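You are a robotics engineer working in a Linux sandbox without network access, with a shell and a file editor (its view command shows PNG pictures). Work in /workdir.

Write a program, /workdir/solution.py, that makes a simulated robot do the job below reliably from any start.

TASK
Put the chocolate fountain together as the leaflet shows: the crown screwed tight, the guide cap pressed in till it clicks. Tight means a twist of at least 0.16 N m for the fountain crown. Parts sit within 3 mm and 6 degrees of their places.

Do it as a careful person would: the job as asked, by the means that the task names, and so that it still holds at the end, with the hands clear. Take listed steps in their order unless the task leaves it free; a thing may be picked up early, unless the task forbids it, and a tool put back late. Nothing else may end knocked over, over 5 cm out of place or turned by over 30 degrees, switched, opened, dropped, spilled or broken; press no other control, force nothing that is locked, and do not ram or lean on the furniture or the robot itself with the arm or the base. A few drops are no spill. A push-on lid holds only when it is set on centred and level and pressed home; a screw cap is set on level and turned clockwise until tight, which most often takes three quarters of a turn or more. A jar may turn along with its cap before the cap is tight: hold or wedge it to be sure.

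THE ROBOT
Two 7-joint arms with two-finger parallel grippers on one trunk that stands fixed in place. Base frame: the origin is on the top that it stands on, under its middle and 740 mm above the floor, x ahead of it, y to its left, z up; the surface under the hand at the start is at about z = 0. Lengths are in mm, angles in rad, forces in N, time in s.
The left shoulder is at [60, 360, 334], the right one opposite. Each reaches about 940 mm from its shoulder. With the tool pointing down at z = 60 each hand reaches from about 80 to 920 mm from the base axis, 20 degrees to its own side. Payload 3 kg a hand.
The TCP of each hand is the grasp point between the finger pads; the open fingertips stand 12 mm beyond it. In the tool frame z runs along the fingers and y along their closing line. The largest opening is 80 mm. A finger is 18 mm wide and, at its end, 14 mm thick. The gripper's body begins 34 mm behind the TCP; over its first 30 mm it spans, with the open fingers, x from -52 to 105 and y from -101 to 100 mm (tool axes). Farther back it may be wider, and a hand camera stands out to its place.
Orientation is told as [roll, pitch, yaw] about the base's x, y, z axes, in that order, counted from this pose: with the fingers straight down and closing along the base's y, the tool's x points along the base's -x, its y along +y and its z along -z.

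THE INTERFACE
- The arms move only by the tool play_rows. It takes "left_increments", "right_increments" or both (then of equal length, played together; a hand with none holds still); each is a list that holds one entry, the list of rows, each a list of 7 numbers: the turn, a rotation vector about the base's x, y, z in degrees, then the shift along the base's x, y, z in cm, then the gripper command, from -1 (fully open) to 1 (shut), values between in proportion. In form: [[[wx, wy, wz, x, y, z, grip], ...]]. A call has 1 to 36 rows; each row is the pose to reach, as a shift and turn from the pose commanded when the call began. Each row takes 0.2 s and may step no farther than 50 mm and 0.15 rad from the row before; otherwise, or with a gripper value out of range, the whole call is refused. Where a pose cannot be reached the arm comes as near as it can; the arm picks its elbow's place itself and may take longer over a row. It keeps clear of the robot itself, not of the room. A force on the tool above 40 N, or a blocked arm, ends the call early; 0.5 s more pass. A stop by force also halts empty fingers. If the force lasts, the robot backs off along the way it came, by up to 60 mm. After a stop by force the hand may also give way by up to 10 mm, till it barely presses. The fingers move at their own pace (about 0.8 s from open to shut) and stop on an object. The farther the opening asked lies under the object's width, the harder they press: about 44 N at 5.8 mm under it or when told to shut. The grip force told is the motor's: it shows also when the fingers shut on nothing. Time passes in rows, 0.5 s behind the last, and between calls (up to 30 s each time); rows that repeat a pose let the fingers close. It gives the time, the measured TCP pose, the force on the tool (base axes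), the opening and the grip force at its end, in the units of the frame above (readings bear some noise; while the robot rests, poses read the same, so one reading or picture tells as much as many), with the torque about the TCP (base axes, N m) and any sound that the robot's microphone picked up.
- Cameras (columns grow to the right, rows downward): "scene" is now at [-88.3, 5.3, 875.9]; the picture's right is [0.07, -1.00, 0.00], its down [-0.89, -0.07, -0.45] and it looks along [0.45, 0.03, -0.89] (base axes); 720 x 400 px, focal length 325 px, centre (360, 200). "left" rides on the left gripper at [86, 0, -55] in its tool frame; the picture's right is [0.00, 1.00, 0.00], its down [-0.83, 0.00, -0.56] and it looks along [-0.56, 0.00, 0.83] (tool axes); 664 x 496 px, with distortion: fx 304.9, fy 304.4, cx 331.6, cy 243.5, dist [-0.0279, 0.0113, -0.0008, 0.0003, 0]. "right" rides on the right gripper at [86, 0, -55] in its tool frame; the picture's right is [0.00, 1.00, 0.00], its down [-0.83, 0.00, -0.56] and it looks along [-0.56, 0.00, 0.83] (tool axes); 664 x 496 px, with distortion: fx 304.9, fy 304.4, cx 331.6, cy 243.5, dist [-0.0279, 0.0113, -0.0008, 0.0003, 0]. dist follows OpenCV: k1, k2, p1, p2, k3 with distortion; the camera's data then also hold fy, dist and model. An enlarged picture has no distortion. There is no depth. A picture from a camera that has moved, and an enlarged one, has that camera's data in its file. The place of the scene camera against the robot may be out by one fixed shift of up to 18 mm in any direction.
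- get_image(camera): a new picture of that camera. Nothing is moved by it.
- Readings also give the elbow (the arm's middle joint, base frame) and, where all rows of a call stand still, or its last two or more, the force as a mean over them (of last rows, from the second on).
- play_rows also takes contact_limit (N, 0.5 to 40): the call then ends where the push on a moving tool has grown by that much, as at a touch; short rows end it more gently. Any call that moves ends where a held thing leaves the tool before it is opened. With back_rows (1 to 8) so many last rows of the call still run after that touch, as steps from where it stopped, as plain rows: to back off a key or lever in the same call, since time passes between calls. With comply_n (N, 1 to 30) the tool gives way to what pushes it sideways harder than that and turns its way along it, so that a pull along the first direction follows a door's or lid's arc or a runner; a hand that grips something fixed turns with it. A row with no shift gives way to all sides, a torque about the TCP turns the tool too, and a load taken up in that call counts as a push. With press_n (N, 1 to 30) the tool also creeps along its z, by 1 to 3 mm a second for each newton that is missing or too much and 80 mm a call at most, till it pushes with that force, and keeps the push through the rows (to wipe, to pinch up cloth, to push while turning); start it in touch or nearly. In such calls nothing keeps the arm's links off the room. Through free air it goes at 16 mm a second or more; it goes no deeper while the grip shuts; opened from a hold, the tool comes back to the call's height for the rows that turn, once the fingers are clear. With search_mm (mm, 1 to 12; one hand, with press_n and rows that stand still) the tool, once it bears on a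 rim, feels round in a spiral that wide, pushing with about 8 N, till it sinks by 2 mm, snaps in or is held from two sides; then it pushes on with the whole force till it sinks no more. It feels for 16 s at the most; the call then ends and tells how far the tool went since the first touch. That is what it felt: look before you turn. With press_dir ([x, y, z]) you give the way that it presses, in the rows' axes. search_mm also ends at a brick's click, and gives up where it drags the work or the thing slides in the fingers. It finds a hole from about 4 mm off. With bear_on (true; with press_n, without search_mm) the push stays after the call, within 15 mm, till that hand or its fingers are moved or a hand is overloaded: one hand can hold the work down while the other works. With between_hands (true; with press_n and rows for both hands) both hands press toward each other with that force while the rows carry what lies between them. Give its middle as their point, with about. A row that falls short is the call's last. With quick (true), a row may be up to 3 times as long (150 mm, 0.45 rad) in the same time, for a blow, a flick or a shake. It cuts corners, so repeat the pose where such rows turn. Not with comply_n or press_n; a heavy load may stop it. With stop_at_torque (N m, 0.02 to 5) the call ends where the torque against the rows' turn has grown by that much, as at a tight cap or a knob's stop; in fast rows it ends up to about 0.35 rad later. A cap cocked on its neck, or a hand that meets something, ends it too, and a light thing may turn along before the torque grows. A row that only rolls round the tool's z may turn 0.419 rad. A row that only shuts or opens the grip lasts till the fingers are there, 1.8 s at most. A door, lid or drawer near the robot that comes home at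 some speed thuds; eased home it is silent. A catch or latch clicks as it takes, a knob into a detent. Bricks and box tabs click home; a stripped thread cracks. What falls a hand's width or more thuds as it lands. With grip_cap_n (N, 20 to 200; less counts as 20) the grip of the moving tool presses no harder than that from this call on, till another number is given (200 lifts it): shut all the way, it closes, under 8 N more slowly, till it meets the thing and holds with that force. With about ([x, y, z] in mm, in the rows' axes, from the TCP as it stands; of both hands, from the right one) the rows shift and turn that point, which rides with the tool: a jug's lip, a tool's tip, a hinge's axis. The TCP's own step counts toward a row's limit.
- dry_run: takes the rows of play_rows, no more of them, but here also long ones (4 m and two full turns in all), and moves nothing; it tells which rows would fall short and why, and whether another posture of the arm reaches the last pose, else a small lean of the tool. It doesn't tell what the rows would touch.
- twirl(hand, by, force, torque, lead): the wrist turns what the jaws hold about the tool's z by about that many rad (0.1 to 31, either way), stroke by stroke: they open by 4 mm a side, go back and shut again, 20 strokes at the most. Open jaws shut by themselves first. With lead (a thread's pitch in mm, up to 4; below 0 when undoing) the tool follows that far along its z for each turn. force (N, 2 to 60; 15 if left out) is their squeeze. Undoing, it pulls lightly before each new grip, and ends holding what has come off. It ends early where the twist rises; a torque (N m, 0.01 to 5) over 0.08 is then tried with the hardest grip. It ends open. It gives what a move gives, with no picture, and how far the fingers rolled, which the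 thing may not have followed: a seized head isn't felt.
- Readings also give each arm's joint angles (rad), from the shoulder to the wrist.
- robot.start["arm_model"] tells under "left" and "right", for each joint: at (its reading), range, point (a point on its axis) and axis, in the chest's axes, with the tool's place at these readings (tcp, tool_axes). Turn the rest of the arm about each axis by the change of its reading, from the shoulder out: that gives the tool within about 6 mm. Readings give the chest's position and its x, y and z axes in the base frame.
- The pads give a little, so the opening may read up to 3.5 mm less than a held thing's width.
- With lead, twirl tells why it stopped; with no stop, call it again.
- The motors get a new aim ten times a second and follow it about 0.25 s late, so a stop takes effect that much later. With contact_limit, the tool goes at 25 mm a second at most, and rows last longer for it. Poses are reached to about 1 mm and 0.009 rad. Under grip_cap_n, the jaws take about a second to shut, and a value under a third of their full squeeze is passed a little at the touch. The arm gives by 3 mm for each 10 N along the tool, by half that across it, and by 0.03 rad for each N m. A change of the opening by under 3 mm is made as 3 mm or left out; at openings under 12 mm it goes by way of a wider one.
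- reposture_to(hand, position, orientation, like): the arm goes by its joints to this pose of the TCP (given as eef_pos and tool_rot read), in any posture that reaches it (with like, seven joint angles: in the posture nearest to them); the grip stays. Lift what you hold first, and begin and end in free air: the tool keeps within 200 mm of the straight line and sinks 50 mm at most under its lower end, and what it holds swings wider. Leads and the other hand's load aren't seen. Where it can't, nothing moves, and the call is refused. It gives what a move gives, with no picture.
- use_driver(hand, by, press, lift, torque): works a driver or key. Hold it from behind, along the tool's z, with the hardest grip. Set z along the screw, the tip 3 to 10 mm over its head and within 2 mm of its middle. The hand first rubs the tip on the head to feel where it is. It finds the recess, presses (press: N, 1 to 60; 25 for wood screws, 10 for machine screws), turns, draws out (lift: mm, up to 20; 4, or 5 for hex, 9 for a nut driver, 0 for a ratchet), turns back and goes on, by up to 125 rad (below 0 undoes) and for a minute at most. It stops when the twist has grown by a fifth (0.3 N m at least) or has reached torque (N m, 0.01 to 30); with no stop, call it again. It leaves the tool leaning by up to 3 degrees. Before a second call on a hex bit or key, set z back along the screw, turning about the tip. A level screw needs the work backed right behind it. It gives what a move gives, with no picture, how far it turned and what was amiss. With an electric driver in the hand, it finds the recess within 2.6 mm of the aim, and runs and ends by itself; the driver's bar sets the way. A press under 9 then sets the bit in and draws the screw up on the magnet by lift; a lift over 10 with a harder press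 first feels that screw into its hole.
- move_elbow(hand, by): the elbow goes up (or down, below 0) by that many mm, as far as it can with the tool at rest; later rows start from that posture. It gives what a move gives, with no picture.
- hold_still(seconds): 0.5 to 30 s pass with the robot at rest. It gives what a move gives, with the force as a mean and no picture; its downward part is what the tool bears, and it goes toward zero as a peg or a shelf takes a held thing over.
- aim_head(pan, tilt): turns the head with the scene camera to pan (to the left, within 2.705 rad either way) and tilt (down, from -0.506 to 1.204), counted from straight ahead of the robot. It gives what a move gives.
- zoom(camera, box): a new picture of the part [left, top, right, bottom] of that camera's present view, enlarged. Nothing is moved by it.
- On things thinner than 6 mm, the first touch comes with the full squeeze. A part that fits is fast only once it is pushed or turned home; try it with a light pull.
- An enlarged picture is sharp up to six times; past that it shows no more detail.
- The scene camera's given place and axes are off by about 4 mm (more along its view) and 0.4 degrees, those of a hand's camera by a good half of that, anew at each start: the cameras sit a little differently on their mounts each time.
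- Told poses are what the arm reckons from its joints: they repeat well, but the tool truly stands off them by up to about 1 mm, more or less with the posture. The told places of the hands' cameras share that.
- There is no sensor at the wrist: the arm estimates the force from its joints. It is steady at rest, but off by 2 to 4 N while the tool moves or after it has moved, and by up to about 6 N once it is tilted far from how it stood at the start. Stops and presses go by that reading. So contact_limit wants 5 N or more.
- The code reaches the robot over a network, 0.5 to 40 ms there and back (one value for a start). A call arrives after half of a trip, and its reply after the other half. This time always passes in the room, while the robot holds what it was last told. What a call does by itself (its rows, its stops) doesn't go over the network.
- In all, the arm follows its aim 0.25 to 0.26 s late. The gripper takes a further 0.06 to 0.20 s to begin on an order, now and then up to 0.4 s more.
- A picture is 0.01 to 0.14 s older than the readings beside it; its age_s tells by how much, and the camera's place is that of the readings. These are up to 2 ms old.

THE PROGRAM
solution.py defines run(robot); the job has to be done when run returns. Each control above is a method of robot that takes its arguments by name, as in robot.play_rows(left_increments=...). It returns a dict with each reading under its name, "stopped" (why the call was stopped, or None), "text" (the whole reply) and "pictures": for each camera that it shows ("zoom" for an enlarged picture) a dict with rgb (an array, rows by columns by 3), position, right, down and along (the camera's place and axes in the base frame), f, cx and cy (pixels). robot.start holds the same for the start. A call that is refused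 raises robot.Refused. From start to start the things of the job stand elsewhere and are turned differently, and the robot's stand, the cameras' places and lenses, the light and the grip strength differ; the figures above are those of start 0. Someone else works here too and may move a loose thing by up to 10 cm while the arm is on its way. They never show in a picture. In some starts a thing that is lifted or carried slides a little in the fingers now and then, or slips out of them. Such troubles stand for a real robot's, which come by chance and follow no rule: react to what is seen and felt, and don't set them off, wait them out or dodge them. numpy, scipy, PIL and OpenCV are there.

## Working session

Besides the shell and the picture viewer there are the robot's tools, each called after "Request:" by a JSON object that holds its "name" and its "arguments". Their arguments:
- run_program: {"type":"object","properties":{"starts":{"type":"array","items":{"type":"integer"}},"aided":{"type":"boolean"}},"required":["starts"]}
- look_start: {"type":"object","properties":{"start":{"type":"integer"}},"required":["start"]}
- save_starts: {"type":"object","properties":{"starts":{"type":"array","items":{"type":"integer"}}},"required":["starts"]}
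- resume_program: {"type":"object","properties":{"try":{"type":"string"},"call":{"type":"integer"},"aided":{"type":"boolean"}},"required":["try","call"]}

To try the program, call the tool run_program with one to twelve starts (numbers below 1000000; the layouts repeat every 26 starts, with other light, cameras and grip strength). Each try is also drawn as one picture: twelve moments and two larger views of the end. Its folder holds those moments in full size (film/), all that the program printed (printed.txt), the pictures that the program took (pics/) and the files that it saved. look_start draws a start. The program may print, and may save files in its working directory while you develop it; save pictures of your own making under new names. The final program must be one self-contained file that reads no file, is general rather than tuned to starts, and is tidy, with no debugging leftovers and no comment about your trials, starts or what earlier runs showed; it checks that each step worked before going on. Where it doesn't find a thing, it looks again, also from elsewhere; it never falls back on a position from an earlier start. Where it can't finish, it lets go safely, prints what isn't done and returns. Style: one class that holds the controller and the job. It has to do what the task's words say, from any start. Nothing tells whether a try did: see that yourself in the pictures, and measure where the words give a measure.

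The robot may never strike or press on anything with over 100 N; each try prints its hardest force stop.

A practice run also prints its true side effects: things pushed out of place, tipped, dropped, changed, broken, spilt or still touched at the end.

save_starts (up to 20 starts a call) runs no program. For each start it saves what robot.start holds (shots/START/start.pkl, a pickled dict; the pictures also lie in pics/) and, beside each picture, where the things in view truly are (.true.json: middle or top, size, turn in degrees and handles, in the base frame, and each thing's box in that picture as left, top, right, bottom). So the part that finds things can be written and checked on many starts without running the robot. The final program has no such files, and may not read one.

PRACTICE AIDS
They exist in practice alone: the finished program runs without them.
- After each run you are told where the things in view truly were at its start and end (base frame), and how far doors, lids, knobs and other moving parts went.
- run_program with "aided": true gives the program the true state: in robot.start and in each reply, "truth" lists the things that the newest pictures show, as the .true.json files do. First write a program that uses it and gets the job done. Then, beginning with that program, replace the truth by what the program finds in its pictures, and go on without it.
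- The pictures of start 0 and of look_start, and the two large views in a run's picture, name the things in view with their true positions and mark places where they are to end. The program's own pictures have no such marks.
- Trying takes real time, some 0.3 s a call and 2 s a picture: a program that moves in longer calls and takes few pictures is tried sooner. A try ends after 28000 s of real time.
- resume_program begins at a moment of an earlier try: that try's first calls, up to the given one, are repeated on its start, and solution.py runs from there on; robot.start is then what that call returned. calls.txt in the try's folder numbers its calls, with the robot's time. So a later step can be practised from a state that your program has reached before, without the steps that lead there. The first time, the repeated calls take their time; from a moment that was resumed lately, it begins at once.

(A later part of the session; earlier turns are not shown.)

```bash
cd /workdir; ls; wc -l src/*; cat dev/build.sh; cat src/b_shapes.py
```

```text
dev
pics
runs
shots
solution.py
src
start0
tmp
   75 src/a_geometry.py
  138 src/b_shapes.py
  146 src/c_parts.py
  275 src/d_vision.py
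  808 src/e_job.py
 1442 total
#!/bin/bash
cd /workdir
cat src/a_geometry.py src/b_shapes.py src/c_parts.py src/d_vision.py src/e_job.py > solution.py
for f in "$@"; do cat dev/$f.py >> solution.py; done
python3 -c "import ast;ast.parse(open('solution.py').read())" && wc -l solution.py

# ---------------------------------------------------------------- shapes
# An edge sample is a row of: point, direction, the normals of its two faces, and 1 if it is sharp.

RADII = np.arange(0, 84, 2)


def edge_rows(points, directions, first, second, sharp=True):
    columns = [np.broadcast_to(c, np.shape(points)) for c in (points, directions, first, second)]
    return np.column_stack(columns + [np.full(len(points), float(sharp))])


def straight_edge(start, end, first, second, spacing=1.0):
    start, end = np.array(start, float), np.array(end, float)
    count = max(2, int(np.linalg.norm(end - start) / spacing))
    points = start + (np.arange(count)[:, None] + 0.5) / count * (end - start)
    return edge_rows(points, unit(end - start), first, second)


def round_about_z(angles):
    """Outward and forward directions along a circle."""
    cos, sin = np.cos(angles), np.sin(angles)
    return np.column_stack([cos, sin, 0 * cos]), np.column_stack([-sin, cos, 0 * cos])


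def square_post(foot, shoulder, top, tip=2.0):
    """Edges of an 8 mm square drive post with a tapered tip."""
    rows = []
    for out, side in zip(*round_about_z(np.arange(4) * np.pi / 2)):
        slope = [unit(d * (top - shoulder) + (4 - tip) * Z) for d in (out, side)]
        corner, peak = 4 * (out + side), tip * (out + side) + top * Z
        rows += [straight_edge(corner + foot * Z, corner + shoulder * Z, out, side, 0.5),
                 straight_edge(corner + shoulder * Z, peak, *slope, 0.5),
                 straight_edge(corner + shoulder * Z, corner - 8 * side + shoulder * Z, out, slope[0], 0.5),
                 straight_edge(peak, peak - 2 * tip * side, slope[0], Z, 0.5)]
    return np.vstack(rows)


def screw_flight(radius, core, foot, top, pitch, thickness):
    """Edges of the auger's flight. Its upper end points along x."""
    angles = -np.arange(0, (top - foot) / pitch * 2 * np.pi, 1 / radius)
    out, forward = round_about_z(angles)
    rim = radius * out + (top + angles * pitch / (2 * np.pi))[:, None] * Z
    along = unit(forward * radius + Z * pitch / (2 * np.pi))
    up = np.cross(out, along)
    return np.vstack([edge_rows(rim, along, out, up), edge_rows(rim - thickness * Z, along, out, -up),
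                      straight_edge((core, 0, top), (radius, 0, top), Y, Z, 0.2)])


def turned(name, profile, extra=None, flight=None, black=False, bowl=False):
    """A shape turned from a profile of (radius, height) points that has its material on the left.

    Extra edges make it keyed. Creases, the edges inside its outline, hardly show on black or white.
    Its relief is its height at each of RADII; only a bowl is wide enough to reach into.
    """
    profile = np.array(profile, float)
    normals = unit(np.diff(profile, axis=0)[:, ::-1] * (1, -1))
    rows = [] if extra is None else [extra]
    for (radius, height), before, after in zip(profile, np.roll(normals, 1, axis=0), normals):
        if radius > 0:
            out, forward = round_about_z(np.linspace(0, 2 * np.pi, int(2 * np.pi * radius), endpoint=False))
            rows.append(edge_rows(radius * out + height * Z, forward, before[0] * out + before[1] * Z,
                                  after[0] * out + after[1] * Z, before @ after < 0.85))
    edges, relief = np.vstack(rows), np.full(len(RADII), -np.inf)
    skin = np.vstack([*np.linspace(profile[:-1], profile[1:], 60),
                      np.column_stack([np.hypot(*edges[:, :2].T), edges[:, 2]])])
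    np.maximum.at(relief, np.round(skin[:, 0] / RADII[1]).astype(int), skin[:, 1])
    return Record(name=name, faces=np.hstack([profile[:-1], profile[1:]]), normals=normals, edges=edges,
                  relief=relief if bowl else np.maximum.accumulate(relief[::-1])[::-1], flight=flight, black=black,
                  creases=0.35 if black or flight else 0.8, keyed=extra is not None,
                  radius=profile[:, 0].max(), height=profile[:, 1].max())


def stacked(lower, upper, height):
    """One shape made of two that share their axis."""
    flight = upper.flight and tuple(np.add(upper.flight, (0, 0, height, height, 0, 0)))
    return Record(name="fountain", faces=np.vstack([lower.faces, upper.faces + (0, height, 0, height)]),
                  normals=np.vstack([lower.normals, upper.normals]),
                  edges=np.vstack([lower.edges, upper.edges + height * np.eye(13)[2]]),
                  relief=np.maximum(lower.relief, upper.relief + height), flight=flight, black=False,
                  creases=upper.creases, keyed=upper.keyed and not flight,
                  radius=lower.radius, height=max(lower.height, height + upper.height))


def rod(radius, length):
    return turned("rod", [(0, 0), (radius, 0), (radius, length), (0, length)])


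def frame(name, loops):
    """A shape that is only edges: closed loops of corner points."""
    edges = np.vstack([straight_edge(start, end, Z, -Z, 4) for loop in loops for start, end in zip(loop, loop[1:])])
    return Record(name=name, faces=np.zeros((0, 4)), normals=np.zeros((0, 2)), edges=edges, flight=None, black=False,
                  creases=1.0, radius=np.hypot(*edges[:, :2].T).max(), height=edges[:, 2].max())


def box(low, high, spacing=12):
    """Points that fill a box."""
    ticks = [np.linspace(a, b, int(np.ceil((b - a) / spacing)) + 1) for a, b in zip(low, high)]
    return np.stack(np.meshgrid(*ticks), -1).reshape(-1, 3)


def middle(shape, where):
    return apply(where, Z * shape.height / 2)


def bulk(shape):
    """The radius of a ball round a shape."""
    return np.hypot(shape.radius, shape.height / 2)


def slender(shape):
    return shape.height > 3 * shape.radius


def is_tier(shape):
    return shape.radius > shape.height


def slope(shape):
    """How steep a tier's dome is near its rim."""
    return np.arctan2(25, shape.radius - 18)


def skeleton(shape, where):
    """Enough points on a shape's edges to tell what it touches."""
    return apply(where, shape.edges[::9, :3])


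def distance(shape, where, points):
    """How far each point is from a shape, taken as solid down to its foot."""
    x, y, z = apply(np.linalg.inv(where), points).T
    if shape is LEAFLET:
        return np.max([abs(x) - 210, z - 264, y - 96, 0.5 * z - 0.865 * (y + 96)], axis=0) - 6
    solid = np.isfinite(shape.relief)
    beyond = z[:, None] - np.clip(z[:, None], 0, shape.relief[solid])
    return np.hypot(np.hypot(x, y)[:, None] - RADII[solid], beyond).min(1)
```

```bash
cd /workdir; cat src/a_geometry.py src/c_parts.py; cat dev/vz.py
```

```text
"""Puts the chocolate fountain together with two arms.

Every part is a turned shape. It is found by matching its outline to the edges in a picture: from
the head camera to learn roughly where it is, then from the hand's camera before it is taken,
while it is held and before it is fitted. Touch tells when it is home. Units are mm, rad and N.
"""
from contextlib import suppress
from itertools import product
from types import SimpleNamespace as Record

import cv2
import numpy as np
from scipy.ndimage import maximum_filter1d
from scipy.spatial.transform import Rotation

X, Y, Z = np.eye(3)


# ---------------------------------------------------------------- poses (4 x 4 matrices)

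def pose(place=(0, 0, 0), turn=(0, 0, 0)):
    """The pose at a place, turned by a rotation vector."""
    matrix = np.eye(4)
    matrix[:3, :3] = cv2.Rodrigues(np.array(turn, float))[0]
    matrix[:3, 3] = place
    return matrix


def apply(matrix, points):
    return np.asarray(points, float) @ matrix[:3, :3].T + matrix[:3, 3]


def moved(matrix, shift=(0, 0, 0), turn=(0, 0, 0), about=None):
    """A pose turned about a point (its own origin by default), then shifted, in base axes."""
    about = matrix[:3, 3] if about is None else np.asarray(about, float)
    return pose(about + shift, turn) @ pose(-about) @ matrix


def turn_between(start, end):
    return Rotation.from_matrix(end[:3, :3] @ start[:3, :3].T).as_rotvec()


def swing(start, end):
    """The shortest turn that takes one unit vector to another."""
    axis = np.cross(start, end)
    size = np.linalg.norm(axis)
    return axis / size * np.arctan2(size, start @ end) if size > 1e-9 else np.pi * X * (start @ end < 0)


def angle(first, second):
    return float(np.linalg.norm(swing(first, second)))


def heading(vector):
    return float(np.arctan2(vector[1], vector[0]))


def apart(places, place):
    """Distance as seen from above."""
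    return np.linalg.norm(np.subtract(places, place)[..., :2], axis=-1)


def wrap(value, period=2 * np.pi):
    return (value + period / 2) % period - period / 2


def unit(vectors):
    return vectors / np.maximum(np.linalg.norm(vectors, axis=-1, keepdims=True), 1e-9)


def grid(reach, step, first=X, second=Y):
    """Shifts that cover a square in the plane of two directions."""
    ticks = np.arange(-round(reach / step), round(reach / step) + 1) * step
    return (ticks[:, None, None] * first + ticks[None, :, None] * second).reshape(-1, 3)

def tier(name, radius):
    dome = [(18 + (radius - 18.1) * share, height) for share, height in ((1, 1), (0.79, 7), (0.46, 13.3), (0, 17))]
    return turned(name, dome + [(18, 35), (15.3, 35), (15.3, 18.5), (16.5, 14), (radius - 3, 1), dome[0]])


FLIGHT = (11, 4, 18, 111.7, 17.1, 2)
BASE = turned("base", [(0, 3), (62.3, 3), (65.8, 7), (59, 56), (80.3, 86), (75.7, 86), (54.9, 60), (12.45, 60),
                       (12.45, 69), (10.95, 72), (0, 72)], square_post(72, 80, 83), bowl=True)
COUPLING = turned("drive coupling", [(0, 0), (10.95, 0), (10.95, 14), (0, 14)], square_post(14, 23, 26), black=True)
AUGER = turned("auger", [(0, 0), (10, 0), (10, 14), (4, 14), (4, 114), (2.5, 114), (2.5, 128), (1.2, 130), (0, 130)],
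               screw_flight(*FLIGHT), FLIGHT)
TUBE = turned("riser tube", [(12.9, 0), (25, 0), (25, 4), (18, 4), (18, 44), (15, 44), (15, 144.5), (14, 148),
                             (12.9, 148), (12.9, 0)])
LARGE, MIDDLE, SMALL = tier("large tier", 58), tier("middle tier", 47), tier("small tier", 36)
SPACER = turned("spacer", [(16.3, 0), (18.95, 0), (18.95, 20), (16.3, 20), (15.3, 18), (15.3, 2), (16.3, 0)],
                black=True)
CROWN = turned("crown", [(16, 0), (20, 0), (20, 18), (25, 26), (22.4, 26), (17.1, 18), (13.3, 18), (12.4, 16),
                         (12.4, 9), (16, 9), (16, 0)])
CAP = turned("guide cap", [(0, 0), (10.8, 0), (11.8, 2), (11.8, 6), (15, 6), (15, 9), (9, 9), (9, 27), (7, 29),
                           (0, 29)], black=True)
BOARD = frame("board", [[(-390, -150, 0), (390, -150, 0), (390, 150, 0), (-390, 150, 0), (-390, -150, 0)]])
LEAFLET = frame("leaflet", [[(-210, -96, 2), (-210, 56, 264), (210, 56, 264), (210, -96, 2), (-210, -96, 2)],
                            [(-210, -20, 2), (-210, 96, 2), (210, 96, 2), (210, -20, 2)],
                            [(-126, 80, 2), (-126, 36, 190)], [(126, 80, 2), (126, 36, 190)]])
PEG = rod(6, 11)  # the auger stands on it
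BOARD_TOP = 12.0
PLAINEST_FIRST = [shape.name for shape in (TUBE, LARGE, MIDDLE, SMALL, AUGER, CROWN, SPACER, CAP, COUPLING)]

# The leaflet's steps: the part, the height on it where it is gripped, its width there, the height of its seat over
# the base's foot, how far above its seat it may rest when it is first set on, and from how far above it is guided.
STEPS = [(COUPLING, 15, 22, 72, 0, 5.5), (AUGER, 101, 22, 86, 0, 6), (TUBE, 128, 30, 60, 0, 110),
         (LARGE, 35, 36, 87, 0, 90), (SPACER, 19, 38, 122, 0, 75), (MIDDLE, 35, 36, 125, 2.5, 55),
         (SPACER, 19, 38, 160, 2.5, 40), (SMALL, 32, 36, 163, 5, 20), (CROWN, 24, 49, 199, 6, 8),
         (CAP, 32, 18, 211.2, 1.2, 3.5)]
DOME, FUNNEL = 15, 20  # the heights on the small tier and in the crown where the fingertips bear to turn them
TIGHT = 0.16  # N m


# ---------------------------------------------------------------- the arms
# An arm's roll is its last joint's angle from the middle of its range. Hand points are in the tool frame.

DOWN = pose(turn=np.pi * Y)
PALM, TIP = 34, 12  # behind and beyond the TCP
HAND = np.vstack([box((-22, -101, -PALM), (22, 101, -PALM)), box((-32, -101, -95), (32, 101, -70), 24),
                  box((-52, -15, -85), (-30, 15, -45)), box((32, -13, -80), (105, 13, -46), 15),
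                  box((-45, -80, -150), (45, 45, -115), 24)])
FINGER = rod(8, PALM + TIP)
ROLL_MIDDLE, STROKE = -np.pi / 4, 4.9
EASY_JOINTS = (0.0, 0.0, 2.1, 0.0, 1.1, 0.0)  # from the second on
LINK = 358  # about the length of the upper arm and of the forearm
GIVE = 0.43  # mm per N along the tool
STEEPEST = 1.35  # the hand's greatest lean from upright
EMPTY = 0.5  # shut fingers with less of a gap hold nothing
PINCH = 28  # the opening that goes over a tier's rim
BARRED = 100  # the cost of a pose that can't be used


def fingers(opening):
    return np.array([(x, side * (opening / 2 + y), z) for side in (-1, 1) for x in (-9, 9)
                     for y, z in ((0, TIP), (14, TIP), (26, -20))])


def upward(tool):
    """The steepest direction in which open fingers slide off a thing."""
    return unit(Z - tool[2, 1] * tool[:3, 1])


def tool_yaw(arm, place, roll):
    return heading(place - arm.shoulder) + arm.side * (roll + ROLL_MIDDLE)


def roll_of(arm, tool):
    return wrap(arm.side * (heading(-tool[:3, 0]) - tool_yaw(arm, tool[:3, 3], 0)))


def stance(arm, where, height, roll, offset=pose()):
    """The tool on a thing's axis, so high over its foot and pointing down that axis, or offset from there."""
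    place = apply(where, Z * height)
    return pose(place, swing(Z, where[:3, 2])) @ pose(turn=Z * tool_yaw(arm, place, roll)) @ offset @ DOWN


def stands(part):
    return part.pose[2, 2] > 0.8


def ways_to_hold(part):
    """Along its axis, else aslant, else anyhow so as to get it into the open, or by the rim to turn a tier over.

    Each way is a pose, a height over it, an opening, and holds as (the tool's offset from there, cost).
    """
    def both(holds):
        return [(pose(X * side * aside, Y * side * lean), cost) for lean, aside, cost in holds for side in (-1, 1)]

    shape, aside, opening = part.shape, 5 * stands(part), part.width + 18
    aslant = both([(0.2, min(13, 0.35 * part.width) * stands(part), 7)]
                  + [(lean, aside, 5 + 4 * lean + 5 * (lean > STEEPEST)) for lean in (0.37, *np.arange(1, 11) / 4)])
    bodies = [apply(pose(Z * part.grip) @ moved(offset, -offset[:3, 3]) @ DOWN, HAND) for offset, _ in aslant]
    aslant = [hold for hold, body in zip(aslant, bodies) if distance(shape, pose(), body).min() > 4]
    ways = [(part.pose, part.grip, opening, [(pose(), 0)] + both([(0.12, aside, 2)])),
            (part.pose, min(part.grip, shape.height - 2), opening, aslant)]
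    if stands(part):
        return ways
    if slender(shape):
        return ways + [(part.pose, height, opening, both([(1.55 + lean, 0, 25) for lean in (0, -0.4, 0.4, -0.8, 0.8)]))
                       for height in (70, 45, 20)]
    if is_tier(shape):
        radius, inward = shape.radius - 1 - 9 * np.cos(slope(shape)), slope(shape) - np.pi / 2
        pinches = [(pose(Y * side * radius, X * side * (inward + askew)), 25 + 20 * askew)
                   for askew in np.arange(7) / 10 for side in (-1, 1)]
        return ways + [(part.pose @ DOWN, -9 * np.sin(slope(shape)), PINCH, pinches)]
    return ways + [(pose(middle(shape, part.pose)), rise, opening + 4, both([(lean / 4, 0, 25) for lean in range(5)]))
                   for rise in (0, 6)]


def wrist_of(arm, tool):
    return apply(tool, 88 * unit(apply(np.linalg.inv(tool), arm.shoulder) * (1, 1, 0)) - 207 * Z)


def strain(arm, tool):
    """Near 0 for an easy pose; over 2 where the arm is at the end of its reach or of its roll."""
    span = np.linalg.norm(wrist_of(arm, tool) - arm.shoulder)
    return max(0, span - 675) / 18 + max(0, 275 - span) / 25 + (roll_of(arm, tool) / 2.3) ** 4


def effort(arm, place):
    """The strain of working at a place on the board and over it."""
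    crowding = max(0, 380 - apart(place, arm.shoulder * (1, -1, 1))) / 100
    return crowding + sum(strain(arm, stance(arm, pose(place), height, 0)) for height in (30, 260))


def arc(arm, start, end):
    """Poses from start to end that go round the shoulder and keep the roll within its range."""
    polar, leans = [], []
    for tool in (start, end):
        out, yaw = tool[:3, 3] - arm.shoulder, tool_yaw(arm, tool[:3, 3], roll_of(arm, tool))
        polar.append(np.array([heading(out), np.hypot(*out[:2]), out[2], yaw]))
        leans.append(pose(turn=-Z * yaw) @ moved(tool, -tool[:3, 3]))
    change, tip = polar[1] - polar[0], turn_between(*leans)
    length = np.linalg.norm([change[0] * max(polar[0][1], polar[1][1]), change[1], change[2]])
    way = []
    for share in np.linspace(0, 1, 2 + int(max(length / 42, np.linalg.norm([change[3], *tip]) / 0.135))):
        bearing, reach, rise, yaw = polar[0] + share * change
        place = arm.shoulder + (reach * np.cos(bearing), reach * np.sin(bearing), rise)
        way.append(pose(place, Z * yaw) @ moved(leans[0], turn=share * tip))
    return way

import json,glob,sys,time
exec(open('/workdir/src/a_geometry.py').read()+open('/workdir/src/b_shapes.py').read()+open('/workdir/src/c_parts.py').read()+open('/workdir/src/d_vision.py').read())
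def load(path):
    path=path[:-4] if path.endswith('.png') else path
    j=json.load(open(path+'.json')); rgb=cv2.imread(path+'.png')[:,:,::-1]
    return Record(rgb=np.float32(rgb),eye=np.array(j['position']),axes=np.column_stack([j['right'],j['down'],j['along']]),focal=j['f'],centre=np.array([j['cx'],j['cy']])-0.5,solids=[],known=[],traced=[],fields={},blurred={},path=path)
def truth(s):
    T={}
    for f in glob.glob(f'/workdir/shots/{s%26}/pics/*.true.json'):
        j=json.load(open(f)); L=j if isinstance(j,list) else j['things']
        for t in L: T[(t['name'],tuple(t['centre']))]=t
    return list(T.values())
NAMES={'base':BASE,'coupling':COUPLING,'auger':AUGER,'tube':TUBE,'large':LARGE,'middle':MIDDLE,'small':SMALL,'spacer':SPACER,'crown':CROWN,'cap':CAP}
def draw(view,items,gamma=0.8,scale=1,n=300):
    im=np.ascontiguousarray((255*(view.rgb[:,:,::-1]/255)**gamma).astype(np.uint8))
    if scale!=1: im=cv2.resize(im,None,fx=scale,fy=scale,interpolation=cv2.INTER_CUBIC)
    for shape,where in items:
        o=outline(view,shape,where,n)
        for p,r in zip(o.pixels,o.rim): cv2.circle(im,tuple(int(x) for x in np.round(((p+0.5)*scale-0.5)*16)),12,(0,255,0) if r else (255,0,255),-1,cv2.LINE_AA,4)
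    return im
def sheet(ims,cols,out='/workdir/tmp/s.png',scale=1):
    h=max(i.shape[0] for i in ims); w=max(i.shape[1] for i in ims)
    ims=[np.pad(i,((0,h-i.shape[0]),(0,w-i.shape[1]),(0,0))) for i in ims]
    while len(ims)%cols: ims.append(ims[0]*0)
    im=np.vstack([np.hstack(ims[r:r+cols]) for r in range(0,len(ims),cols)])
    cv2.imwrite(out,cv2.resize(im,None,fx=scale,fy=scale,interpolation=cv2.INTER_AREA) if scale!=1 else im)
def pic(run,call,err=None):
    d='/workdir/runs/'+run; calls=[int(l.split()[0]) for l in open(d+'/calls.txt') if l.split()[-1]=='zoom']
    F=sorted(glob.glob(d+'/pics/*zoom.png'),key=lambda f:int(f.split('/')[-1].split('_')[0])); v=load(F[calls.index(call)])
    if err is not None: v.eye-=v.axes@np.linalg.inv(np.array([[0,1,0],[-0.83,0,-0.56],[-0.56,0,0.83]]).T)@err
    return v
STACK=[BASE]
for _s in STEPS: STACK.append(stacked(STACK[-1],_s[0],_s[3]))
```

```bash
cd /workdir; cat src/d_vision.py
```

```text
# ---------------------------------------------------------------- seeing
# A view is a picture with its camera and the solids that may hide things in it. Things in it that are
# accounted for are blanked out: known ones altogether, traced ones along their edges.

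EDGE_FLOOR = 3.0
ANY_WAY_UP = (5, 5, 0.2, 0.5)  # the doubt about a fallen part


def view_of(picture):
    return Record(rgb=np.float32(picture["rgb"]), eye=np.array(picture["position"], float), focal=picture["f"],
                  axes=np.column_stack([picture["right"], picture["down"], picture["along"]]),
                  centre=np.array([picture["cx"], picture["cy"]]) - 0.5, solids=[], known=[], traced=[], fields={},
                  blurred={})


def hidden(shape, points, eye):
    """Which points (in the shape's frame) the shape hides from the eye."""
    ray = eye - points
    (r0, z0, r1, z1), (nr, nz) = shape.faces.T, shape.normals.T
    level = nr * r0 + nz * z0 - nz * points[:, 2:]
    slope = nz * ray[:, 2:]
    pp, pr, rr = ((a[:, :2] * b[:, :2]).sum(1, keepdims=True) for a, b in ((points, points), (points, ray), (ray, ray)))
    a, b, c = nr ** 2 * rr - slope ** 2, nr ** 2 * pr + level * slope, nr ** 2 * pp - level ** 2
    root = np.sqrt(np.maximum(b * b - a * c, 0))
    t = (np.stack([root, -root]) - b) / np.where(abs(a) < 1e-9, 1e-9, a)
    r = np.sqrt(np.maximum(pp + 2 * pr * t + rr * t * t, 0)) - r0
    z = points[:, 2:] + ray[:, 2:] * t - z0
    share = (r * (r1 - r0) + z * (z1 - z0)) / ((r1 - r0) ** 2 + (z1 - z0) ** 2)
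    behind = ((t > 0) & (t < 1) & (share >= 0) & (share <= 1) & (abs(nr * r + nz * z) < 0.01)).any((0, 2))
    if shape.flight:
        radius, _, foot, top, pitch, thickness = shape.flight
        x, y, z = (points + unit(ray) * np.arange(1, 40, 1.2)[:, None, None]).T
        under = (top - z + np.arctan2(y, x) * pitch / (2 * np.pi)) % pitch
        behind |= ((np.hypot(x, y) < radius) & (under < thickness) & (z + under > foot) & (z + under < top)).any(1)
    return behind


def flanks(shape, eye):
    """Edge samples where the line of sight grazes the turned faces."""
    rows = [np.zeros((0, 13))]
    for (r0, z0, r1, z1), (nr, nz) in zip(shape.faces, shape.normals):
        cosine = (r0 - nz * (eye[2] - z0) / nr) / (np.hypot(*eye[:2]) + 1e-6) if nr > 0.01 else 2
        if abs(cosine) < 1:
            for out in round_about_z(heading(eye) + np.arccos(cosine) * np.array([1, -1]))[0]:
                normal, toward = nr * out + nz * Z, 0.01 * unit(eye - r0 * out - z0 * Z)
                rows.append(straight_edge(r0 * out + z0 * Z, r1 * out + z1 * Z, normal + toward, normal - toward))
    return np.vstack(rows)


def project(view, points):
    local = (points - view.eye) @ view.axes
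    return local[..., :2] / np.maximum(local[..., 2:], 1) * view.focal + view.centre


def in_picture(view, pixels, margin=4):
    return ((pixels > margin) & (pixels < np.array(view.rgb.shape[1::-1]) - 1 - margin)).all(-1)


def outline(view, shape, where, count, cropped=True):
    """About so many visible edge samples of a shape: points, pixels, outward normals, weights."""
    eye = apply(np.linalg.inv(where), view.eye)
    rows = np.vstack([shape.edges, flanks(shape, eye)])
    first, second = (((eye - rows[:, :3]) * rows[:, k:k + 3]).sum(1) > 0 for k in (6, 9))
    rows = np.column_stack([rows, first != second])[(first != second) | (first & (rows[:, 12] > 0))]
    if cropped:
        rows = rows[in_picture(view, project(view, apply(where, rows[:, :3])))]
    rows = rows[np.unique(np.linspace(0, len(rows), 2 * count, endpoint=False).astype(int))] if len(rows) else rows
    lifted = rows[:, :3] + 0.2 * unit(rows[:, 6:9] + rows[:, 9:12])
    free = ~hidden(shape, lifted, eye)
    for solid, at in view.solids if cropped else []:
        inverse = np.linalg.inv(at)
        free[free] = ~hidden(solid, apply(inverse @ where, lifted[free]), apply(inverse, view.eye))
    rows, lifted = rows[free], lifted[free]
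    points, rim = apply(where, rows[:, :3]), rows[:, 13] > 0
    if shape.black:
        rim[rim] = ~hidden(shape, lifted[rim], 2 * lifted[rim] - eye)
    pixels = project(view, points)
    normals = unit(project(view, apply(where, rows[:, :3] + 0.1 * rows[:, 3:6])) - pixels)[:, ::-1] * (1, -1)
    normals *= np.where(((project(view, apply(where, lifted)) - pixels) * normals).sum(1) < 0, -1, 1)[:, None]
    inner = shape.creases * (0.4 if shape.black and not cropped else 1)
    return Record(points=points, pixels=pixels, normals=normals, rim=rim, weights=np.where(rim, 1.0, inner))


def edge_field(view, shrink):
    """Per pixel of a reduced picture: twice the direction across the edge there, as a complex number."""
    shrink = max(1, int(round(shrink)))
    key = (shrink, len(view.known))
    if key not in view.fields:
        size = np.array(view.rgb.shape[1::-1]) // shrink
        small = cv2.resize(view.rgb[:size[1] * shrink, :size[0] * shrink], tuple(size), interpolation=cv2.INTER_AREA)
        small = cv2.GaussianBlur(small, (0, 0), 0.7)
        dx, dy = (cv2.Sobel(small, cv2.CV_32F, *order, scale=1 / 8) for order in ((1, 0), (0, 1)))
        xx, yy, xy = ((a * b).sum(2) for a, b in ((dx, dx), (dy, dy), (dx, dy)))
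        field = (xx - yy + 2j * xy) / (xx + yy + EDGE_FLOOR ** 2)
        mask = np.zeros(field.shape, np.uint8)
        for shape, where in view.known:
            pixels = project(view, apply(where, shape.edges[:, :3]))
            cv2.fillConvexPoly(mask, cv2.convexHull(np.int32((pixels + 0.5) / shrink)), 1)
        for shape, where in view.traced:
            columns, rows = np.int32(outline(view, shape, where, 3000).pixels / shrink).T
            mask[np.minimum(rows, size[1] - 1), np.minimum(columns, size[0] - 1)] = 1
        field[cv2.dilate(mask, np.ones((3, 3))) > 0] = 0
        view.fields[key] = np.pad(field[1:-1, 1:-1], 1).astype(np.complex64)
    return view.fields[key], shrink


def scan(view, shape, where, shifts, step, count=70, cropped=True):
    """How well (-1 to 1) the outline matches the picture for each shift of a pose."""
    seen = outline(view, shape, where, count, cropped)
    if len(seen.points) < 10:
        return np.zeros(len(shifts))
    field, shrink = edge_field(view, 0.6 * step * view.focal / np.linalg.norm(seen.points.mean(0) - view.eye))
    points, shifts = (np.float32(p @ view.axes) for p in (seen.points - view.eye, shifts))
    scale = np.float32(view.focal / shrink) / np.maximum(points[:, 2] + shifts[:, 2:], 1)
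    column, row = (np.clip((points[:, k] + shifts[:, k:k + 1]) * scale + np.float32((view.centre[k] + 0.5) / shrink),
                           0, field.shape[1 - k] - 1).astype(np.int32) for k in (0, 1))
    wanted = np.complex64((seen.normals @ (1, -1j)) ** 2 * seen.weights / seen.weights.sum())
    return (field.ravel()[row * field.shape[1] + column] @ wanted).real


def nearest_edges(view, seen, reach):
    """For each sample: how many pixels along its normal the likeliest edge lies, and how clear it is."""
    blur = 1 if reach < 8 else 2 if reach < 20 else 3
    if blur not in view.blurred:
        view.blurred[blur] = cv2.GaussianBlur(view.rgb, (0, 0), 0.7 * blur)
    stride = 0.5 * blur
    offsets = np.arange(-int(reach / stride) - 2, int(reach / stride) + 3) * stride
    sideways = np.array([-3, -1, 1, 3])[:, None, None, None] * (seen.normals[:, None, ::-1] * (1, -1))
    spots = np.float32(seen.pixels[:, None] + offsets[:, None] * seen.normals[:, None] + sideways)
    colours = cv2.remap(view.blurred[blur], spots.reshape(-1, len(offsets), 2), None, cv2.INTER_CUBIC,
                        borderMode=cv2.BORDER_REPLICATE).reshape(4, -1, len(offsets), 3).mean(0)
    contrast = np.linalg.norm(colours[:, 2:] - colours[:, :-2], axis=2)
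    before, peak, after = contrast[:, :-2], contrast[:, 1:-1], contrast[:, 2:]
    bend = np.maximum(2 * peak - before - after, 1e-6)
    offsets = offsets[2:-2] + stride * np.clip((after - before) / bend / 2, -1, 1)
    clear = (peak >= before) * (peak > after) * peak ** 2 / (peak ** 2 + EDGE_FLOOR ** 2)
    best = np.argmax(clear * peak ** 0.3 * np.exp(-(offsets / reach) ** 2), axis=1)[:, None]
    return np.take_along_axis(offsets, best, 1)[:, 0], np.take_along_axis(clear, best, 1)[:, 0]


def refine(views, shape, where, doubt, reach=2.0):
    """Pulls a pose onto the edges. The doubt of the start is (sideways, height, tilt, yaw)."""
    start, pivot = where, (0, 0, shape.height / 2)
    stiffness = np.diag(np.array(doubt, float)[[0, 0, 1, 2, 2, 3]] ** -2)
    for width in np.geomspace(reach, 0.3, 6).repeat(2):
        centre, axes = apply(where, pivot), where[:3, :3]
        normal = stiffness.copy()
        pull = stiffness @ np.hstack([(apply(start, pivot) - centre) @ axes, turn_between(where, start) @ axes])
        hits = total = 0
        for view in views:
            seen = outline(view, shape, where, 220)
            if len(seen.points) < 10:
                continue
            local = (seen.points - view.eye) @ view.axes
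            pixel = np.median(local[:, 2]) / view.focal
            offsets, clear = nearest_edges(view, seen, max(2.0, 1.5 * width / pixel))
            slant = -(seen.normals * local[:, :2]).sum(1, keepdims=True) / local[:, 2:]
            across = np.hstack([seen.normals, slant]) @ view.axes.T * (view.focal * pixel / local[:, 2:])
            rates = np.hstack([across @ axes, np.cross(seen.points - centre, across) @ axes])
            errors, spread = offsets * pixel, max(0.5 * width, 0.8 * pixel)
            weights = seen.weights * clear / (1 + (errors / spread) ** 2) ** 2 * 40 / seen.weights.sum() / spread ** 2
            normal += rates.T @ (rates * weights[:, None])
            pull += rates.T @ (errors * weights)
            hits += seen.weights @ (clear * (abs(errors) < max(0.3, 1.2 * pixel)))
            total += seen.weights.sum()
        step = np.linalg.solve(normal, pull)
        where = moved(where, axes @ step[:3], axes @ step[3:], centre)
    return Record(pose=where, match=hits / max(total, 30))


def off_centre(view, point):
    """0 in the middle of the picture, 1 at its border."""
    return np.max(abs(2 * project(view, point) / view.rgb.shape[1::-1] - 1))


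def looks_black(view, shape, where):
    """Whether the picture is much darker just inside the outline than just outside it."""
    seen = outline(view, shape, where, 60)
    pixels = seen.pixels[seen.rim]
    across = 1.5 * view.focal / np.linalg.norm(where[:3, 3] - view.eye) * seen.normals[seen.rim]
    if len(pixels) < 10:
        return False
    inside, outside = (cv2.remap(view.rgb, np.float32(pixels + side * across)[None], None, cv2.INTER_LINEAR).mean(2)
                       for side in (-1, 1.5))
    return np.percentile(inside, 65) < 0.5 * np.percentile(outside, 75)


def search(views, shape, guesses, shifts, doubt, cropped=True):
    """The best fit among all the shifts of all the guessed poses."""
    step, peaks, fits = np.linalg.norm(shifts[1] - shifts[0]), [], []
    for guess in guesses:
        view = min(views, key=lambda view: off_centre(view, middle(shape, guess)))
        scores = scan(view, shape, guess, shifts, step, cropped=cropped)
        peaks.append((scores.max(), moved(guess, shifts[scores.argmax()]), view))
    for score, where, view in sorted(peaks, key=lambda peak: -peak[0])[:8 + min(len(peaks) // 7, 16)]:
        fit = refine([view], shape, where, doubt, max(0.5, 1.2 * step))
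        wrong_colour = not cropped and looks_black(view, shape, fit.pose) != shape.black
        fits.append(Record(pose=fit.pose, match=fit.match, quality=(fit.match + score) / 2 - 0.2 * wrong_colour))
    return max(fits, key=lambda fit: fit.quality)


def measure(views, shape, guesses, shifts, doubt):
    """The exact pose of a shape in close views. The last view is the one that shows its key."""
    fit = search(views[:1], shape, guesses, shifts, doubt)
    if shape.keyed:
        turns = [fit.pose @ pose(turn=Z * yaw) for yaw in np.radians(np.arange(-45, 45, 5))]
        fit = search(views[-1:], shape, turns, grid(0.6, 0.3), (0.5, 0.5, 0.003, 0.1))
    return refine(views, shape, fit.pose, doubt, 0.6)


def levelled(views, shape, where):
    """A measured pose, made exactly upright if it is nearly so."""
    if angle(where[:3, 2], Z) > 0.04:
        return where
    level = moved(where, turn=swing(where[:3, 2], Z), about=middle(shape, where))
    return refine(views, shape, level, (1, 1, 1e-4, 0.1), 0.8).pose


def attitude(views, shape, guesses):
    """The exact pose of a part that may lie any way up, in close views from two sides."""
    fits = []
    for first, second in (views, views[::-1]):
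        where = search([first], shape, guesses, grid(14, 2), ANY_WAY_UP).pose
        for size in (0.06,) if slender(shape) else (0.3, 0.12):
            turns = size * grid(1, 1, *where[:3, :2].T)
            jiggled = [moved(where, turn=turn, about=middle(shape, where)) for turn in turns]
            where = search([first], shape, spun(shape, jiggled), grid(5, 1), ANY_WAY_UP).pose
        sight = np.arange(-20, 21)[:, None] * unit(middle(shape, where) - first.eye)
        where = moved(where, sight[scan(second, shape, where, sight, 1.5).argmax()])
        fits.append(refine(views, shape, where, ANY_WAY_UP))
    return max(fits, key=lambda fit: fit.match)


def spun(shape, poses, ways=8):
    """The poses; those of the auger turned about its axis in several ways, as each looks different."""
    yaws = np.arange(ways if shape.flight else 1) * 2 * np.pi / ways
    return [where @ pose(turn=Z * yaw) for where in poses for yaw in yaws]


def upright(shape, places):
    """Poses of a part that stands on the board at one of these places."""
    return spun(shape, [pose((x, y, BOARD_TOP)) for x, y, *_ in places])


def leaning(shape, places):
    """Poses of a low part that has one side on the board's edge and the other on the table."""
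    spans = np.unique(np.maximum(shape.radius * np.array([1.1, 1.6]), 2 * BOARD_TOP))
    return [pose((x, y, BOARD_TOP * shape.radius / span), axis * np.arcsin(BOARD_TOP / span))
            for x, y, *_ in places for span in spans for axis in round_about_z(np.arange(8) * np.pi / 4)[0]
            if not slender(shape)]


def fallen(shape, places, fountain=None):
    """Poses of a part that has come down at one of these places, or there on the fountain."""
    tilts, ways, poses = (0, 30, 55, 80, 105, 135, 180) if shape is not SPACER else (0, 30, 60, 90), 14, []
    if slender(shape):
        tilts, ways = (0, 78, 92, 104) if fountain else (92,), 63
    elif is_tier(shape):  # it leans, or lies on its rim and collar, or on its back
        lying = np.degrees(np.arctan2(shape.height, 18 - shape.radius))
        tilts, ways = (0, 8, 16, 25, 36, 50, lying, 154, 167, 180), shape.radius / 1.6
    for tilt in np.radians(tilts):
        count = 1 + int(ways * np.sin(tilt))
        for axis in round_about_z(np.arange(count) * 2 * np.pi / count)[0]:
            for place in places:
                where = pose(place, axis * tilt) @ pose(-Z * shape.height / 2)
                points, ground = skeleton(shape, where), place[2]
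                if fountain:
                    ring = np.linalg.norm(points[:, :2] - fountain.pose[:2, 3], axis=1) / RADII[1]
                    relief = fountain.shape.relief.take(ring.astype(int), mode="clip")
                    ground = np.maximum(ground, fountain.pose[2, 3] + relief)
                poses.append(moved(where, Z * (ground - points[:, 2]).max()))
    return spun(shape, poses, 3)
```

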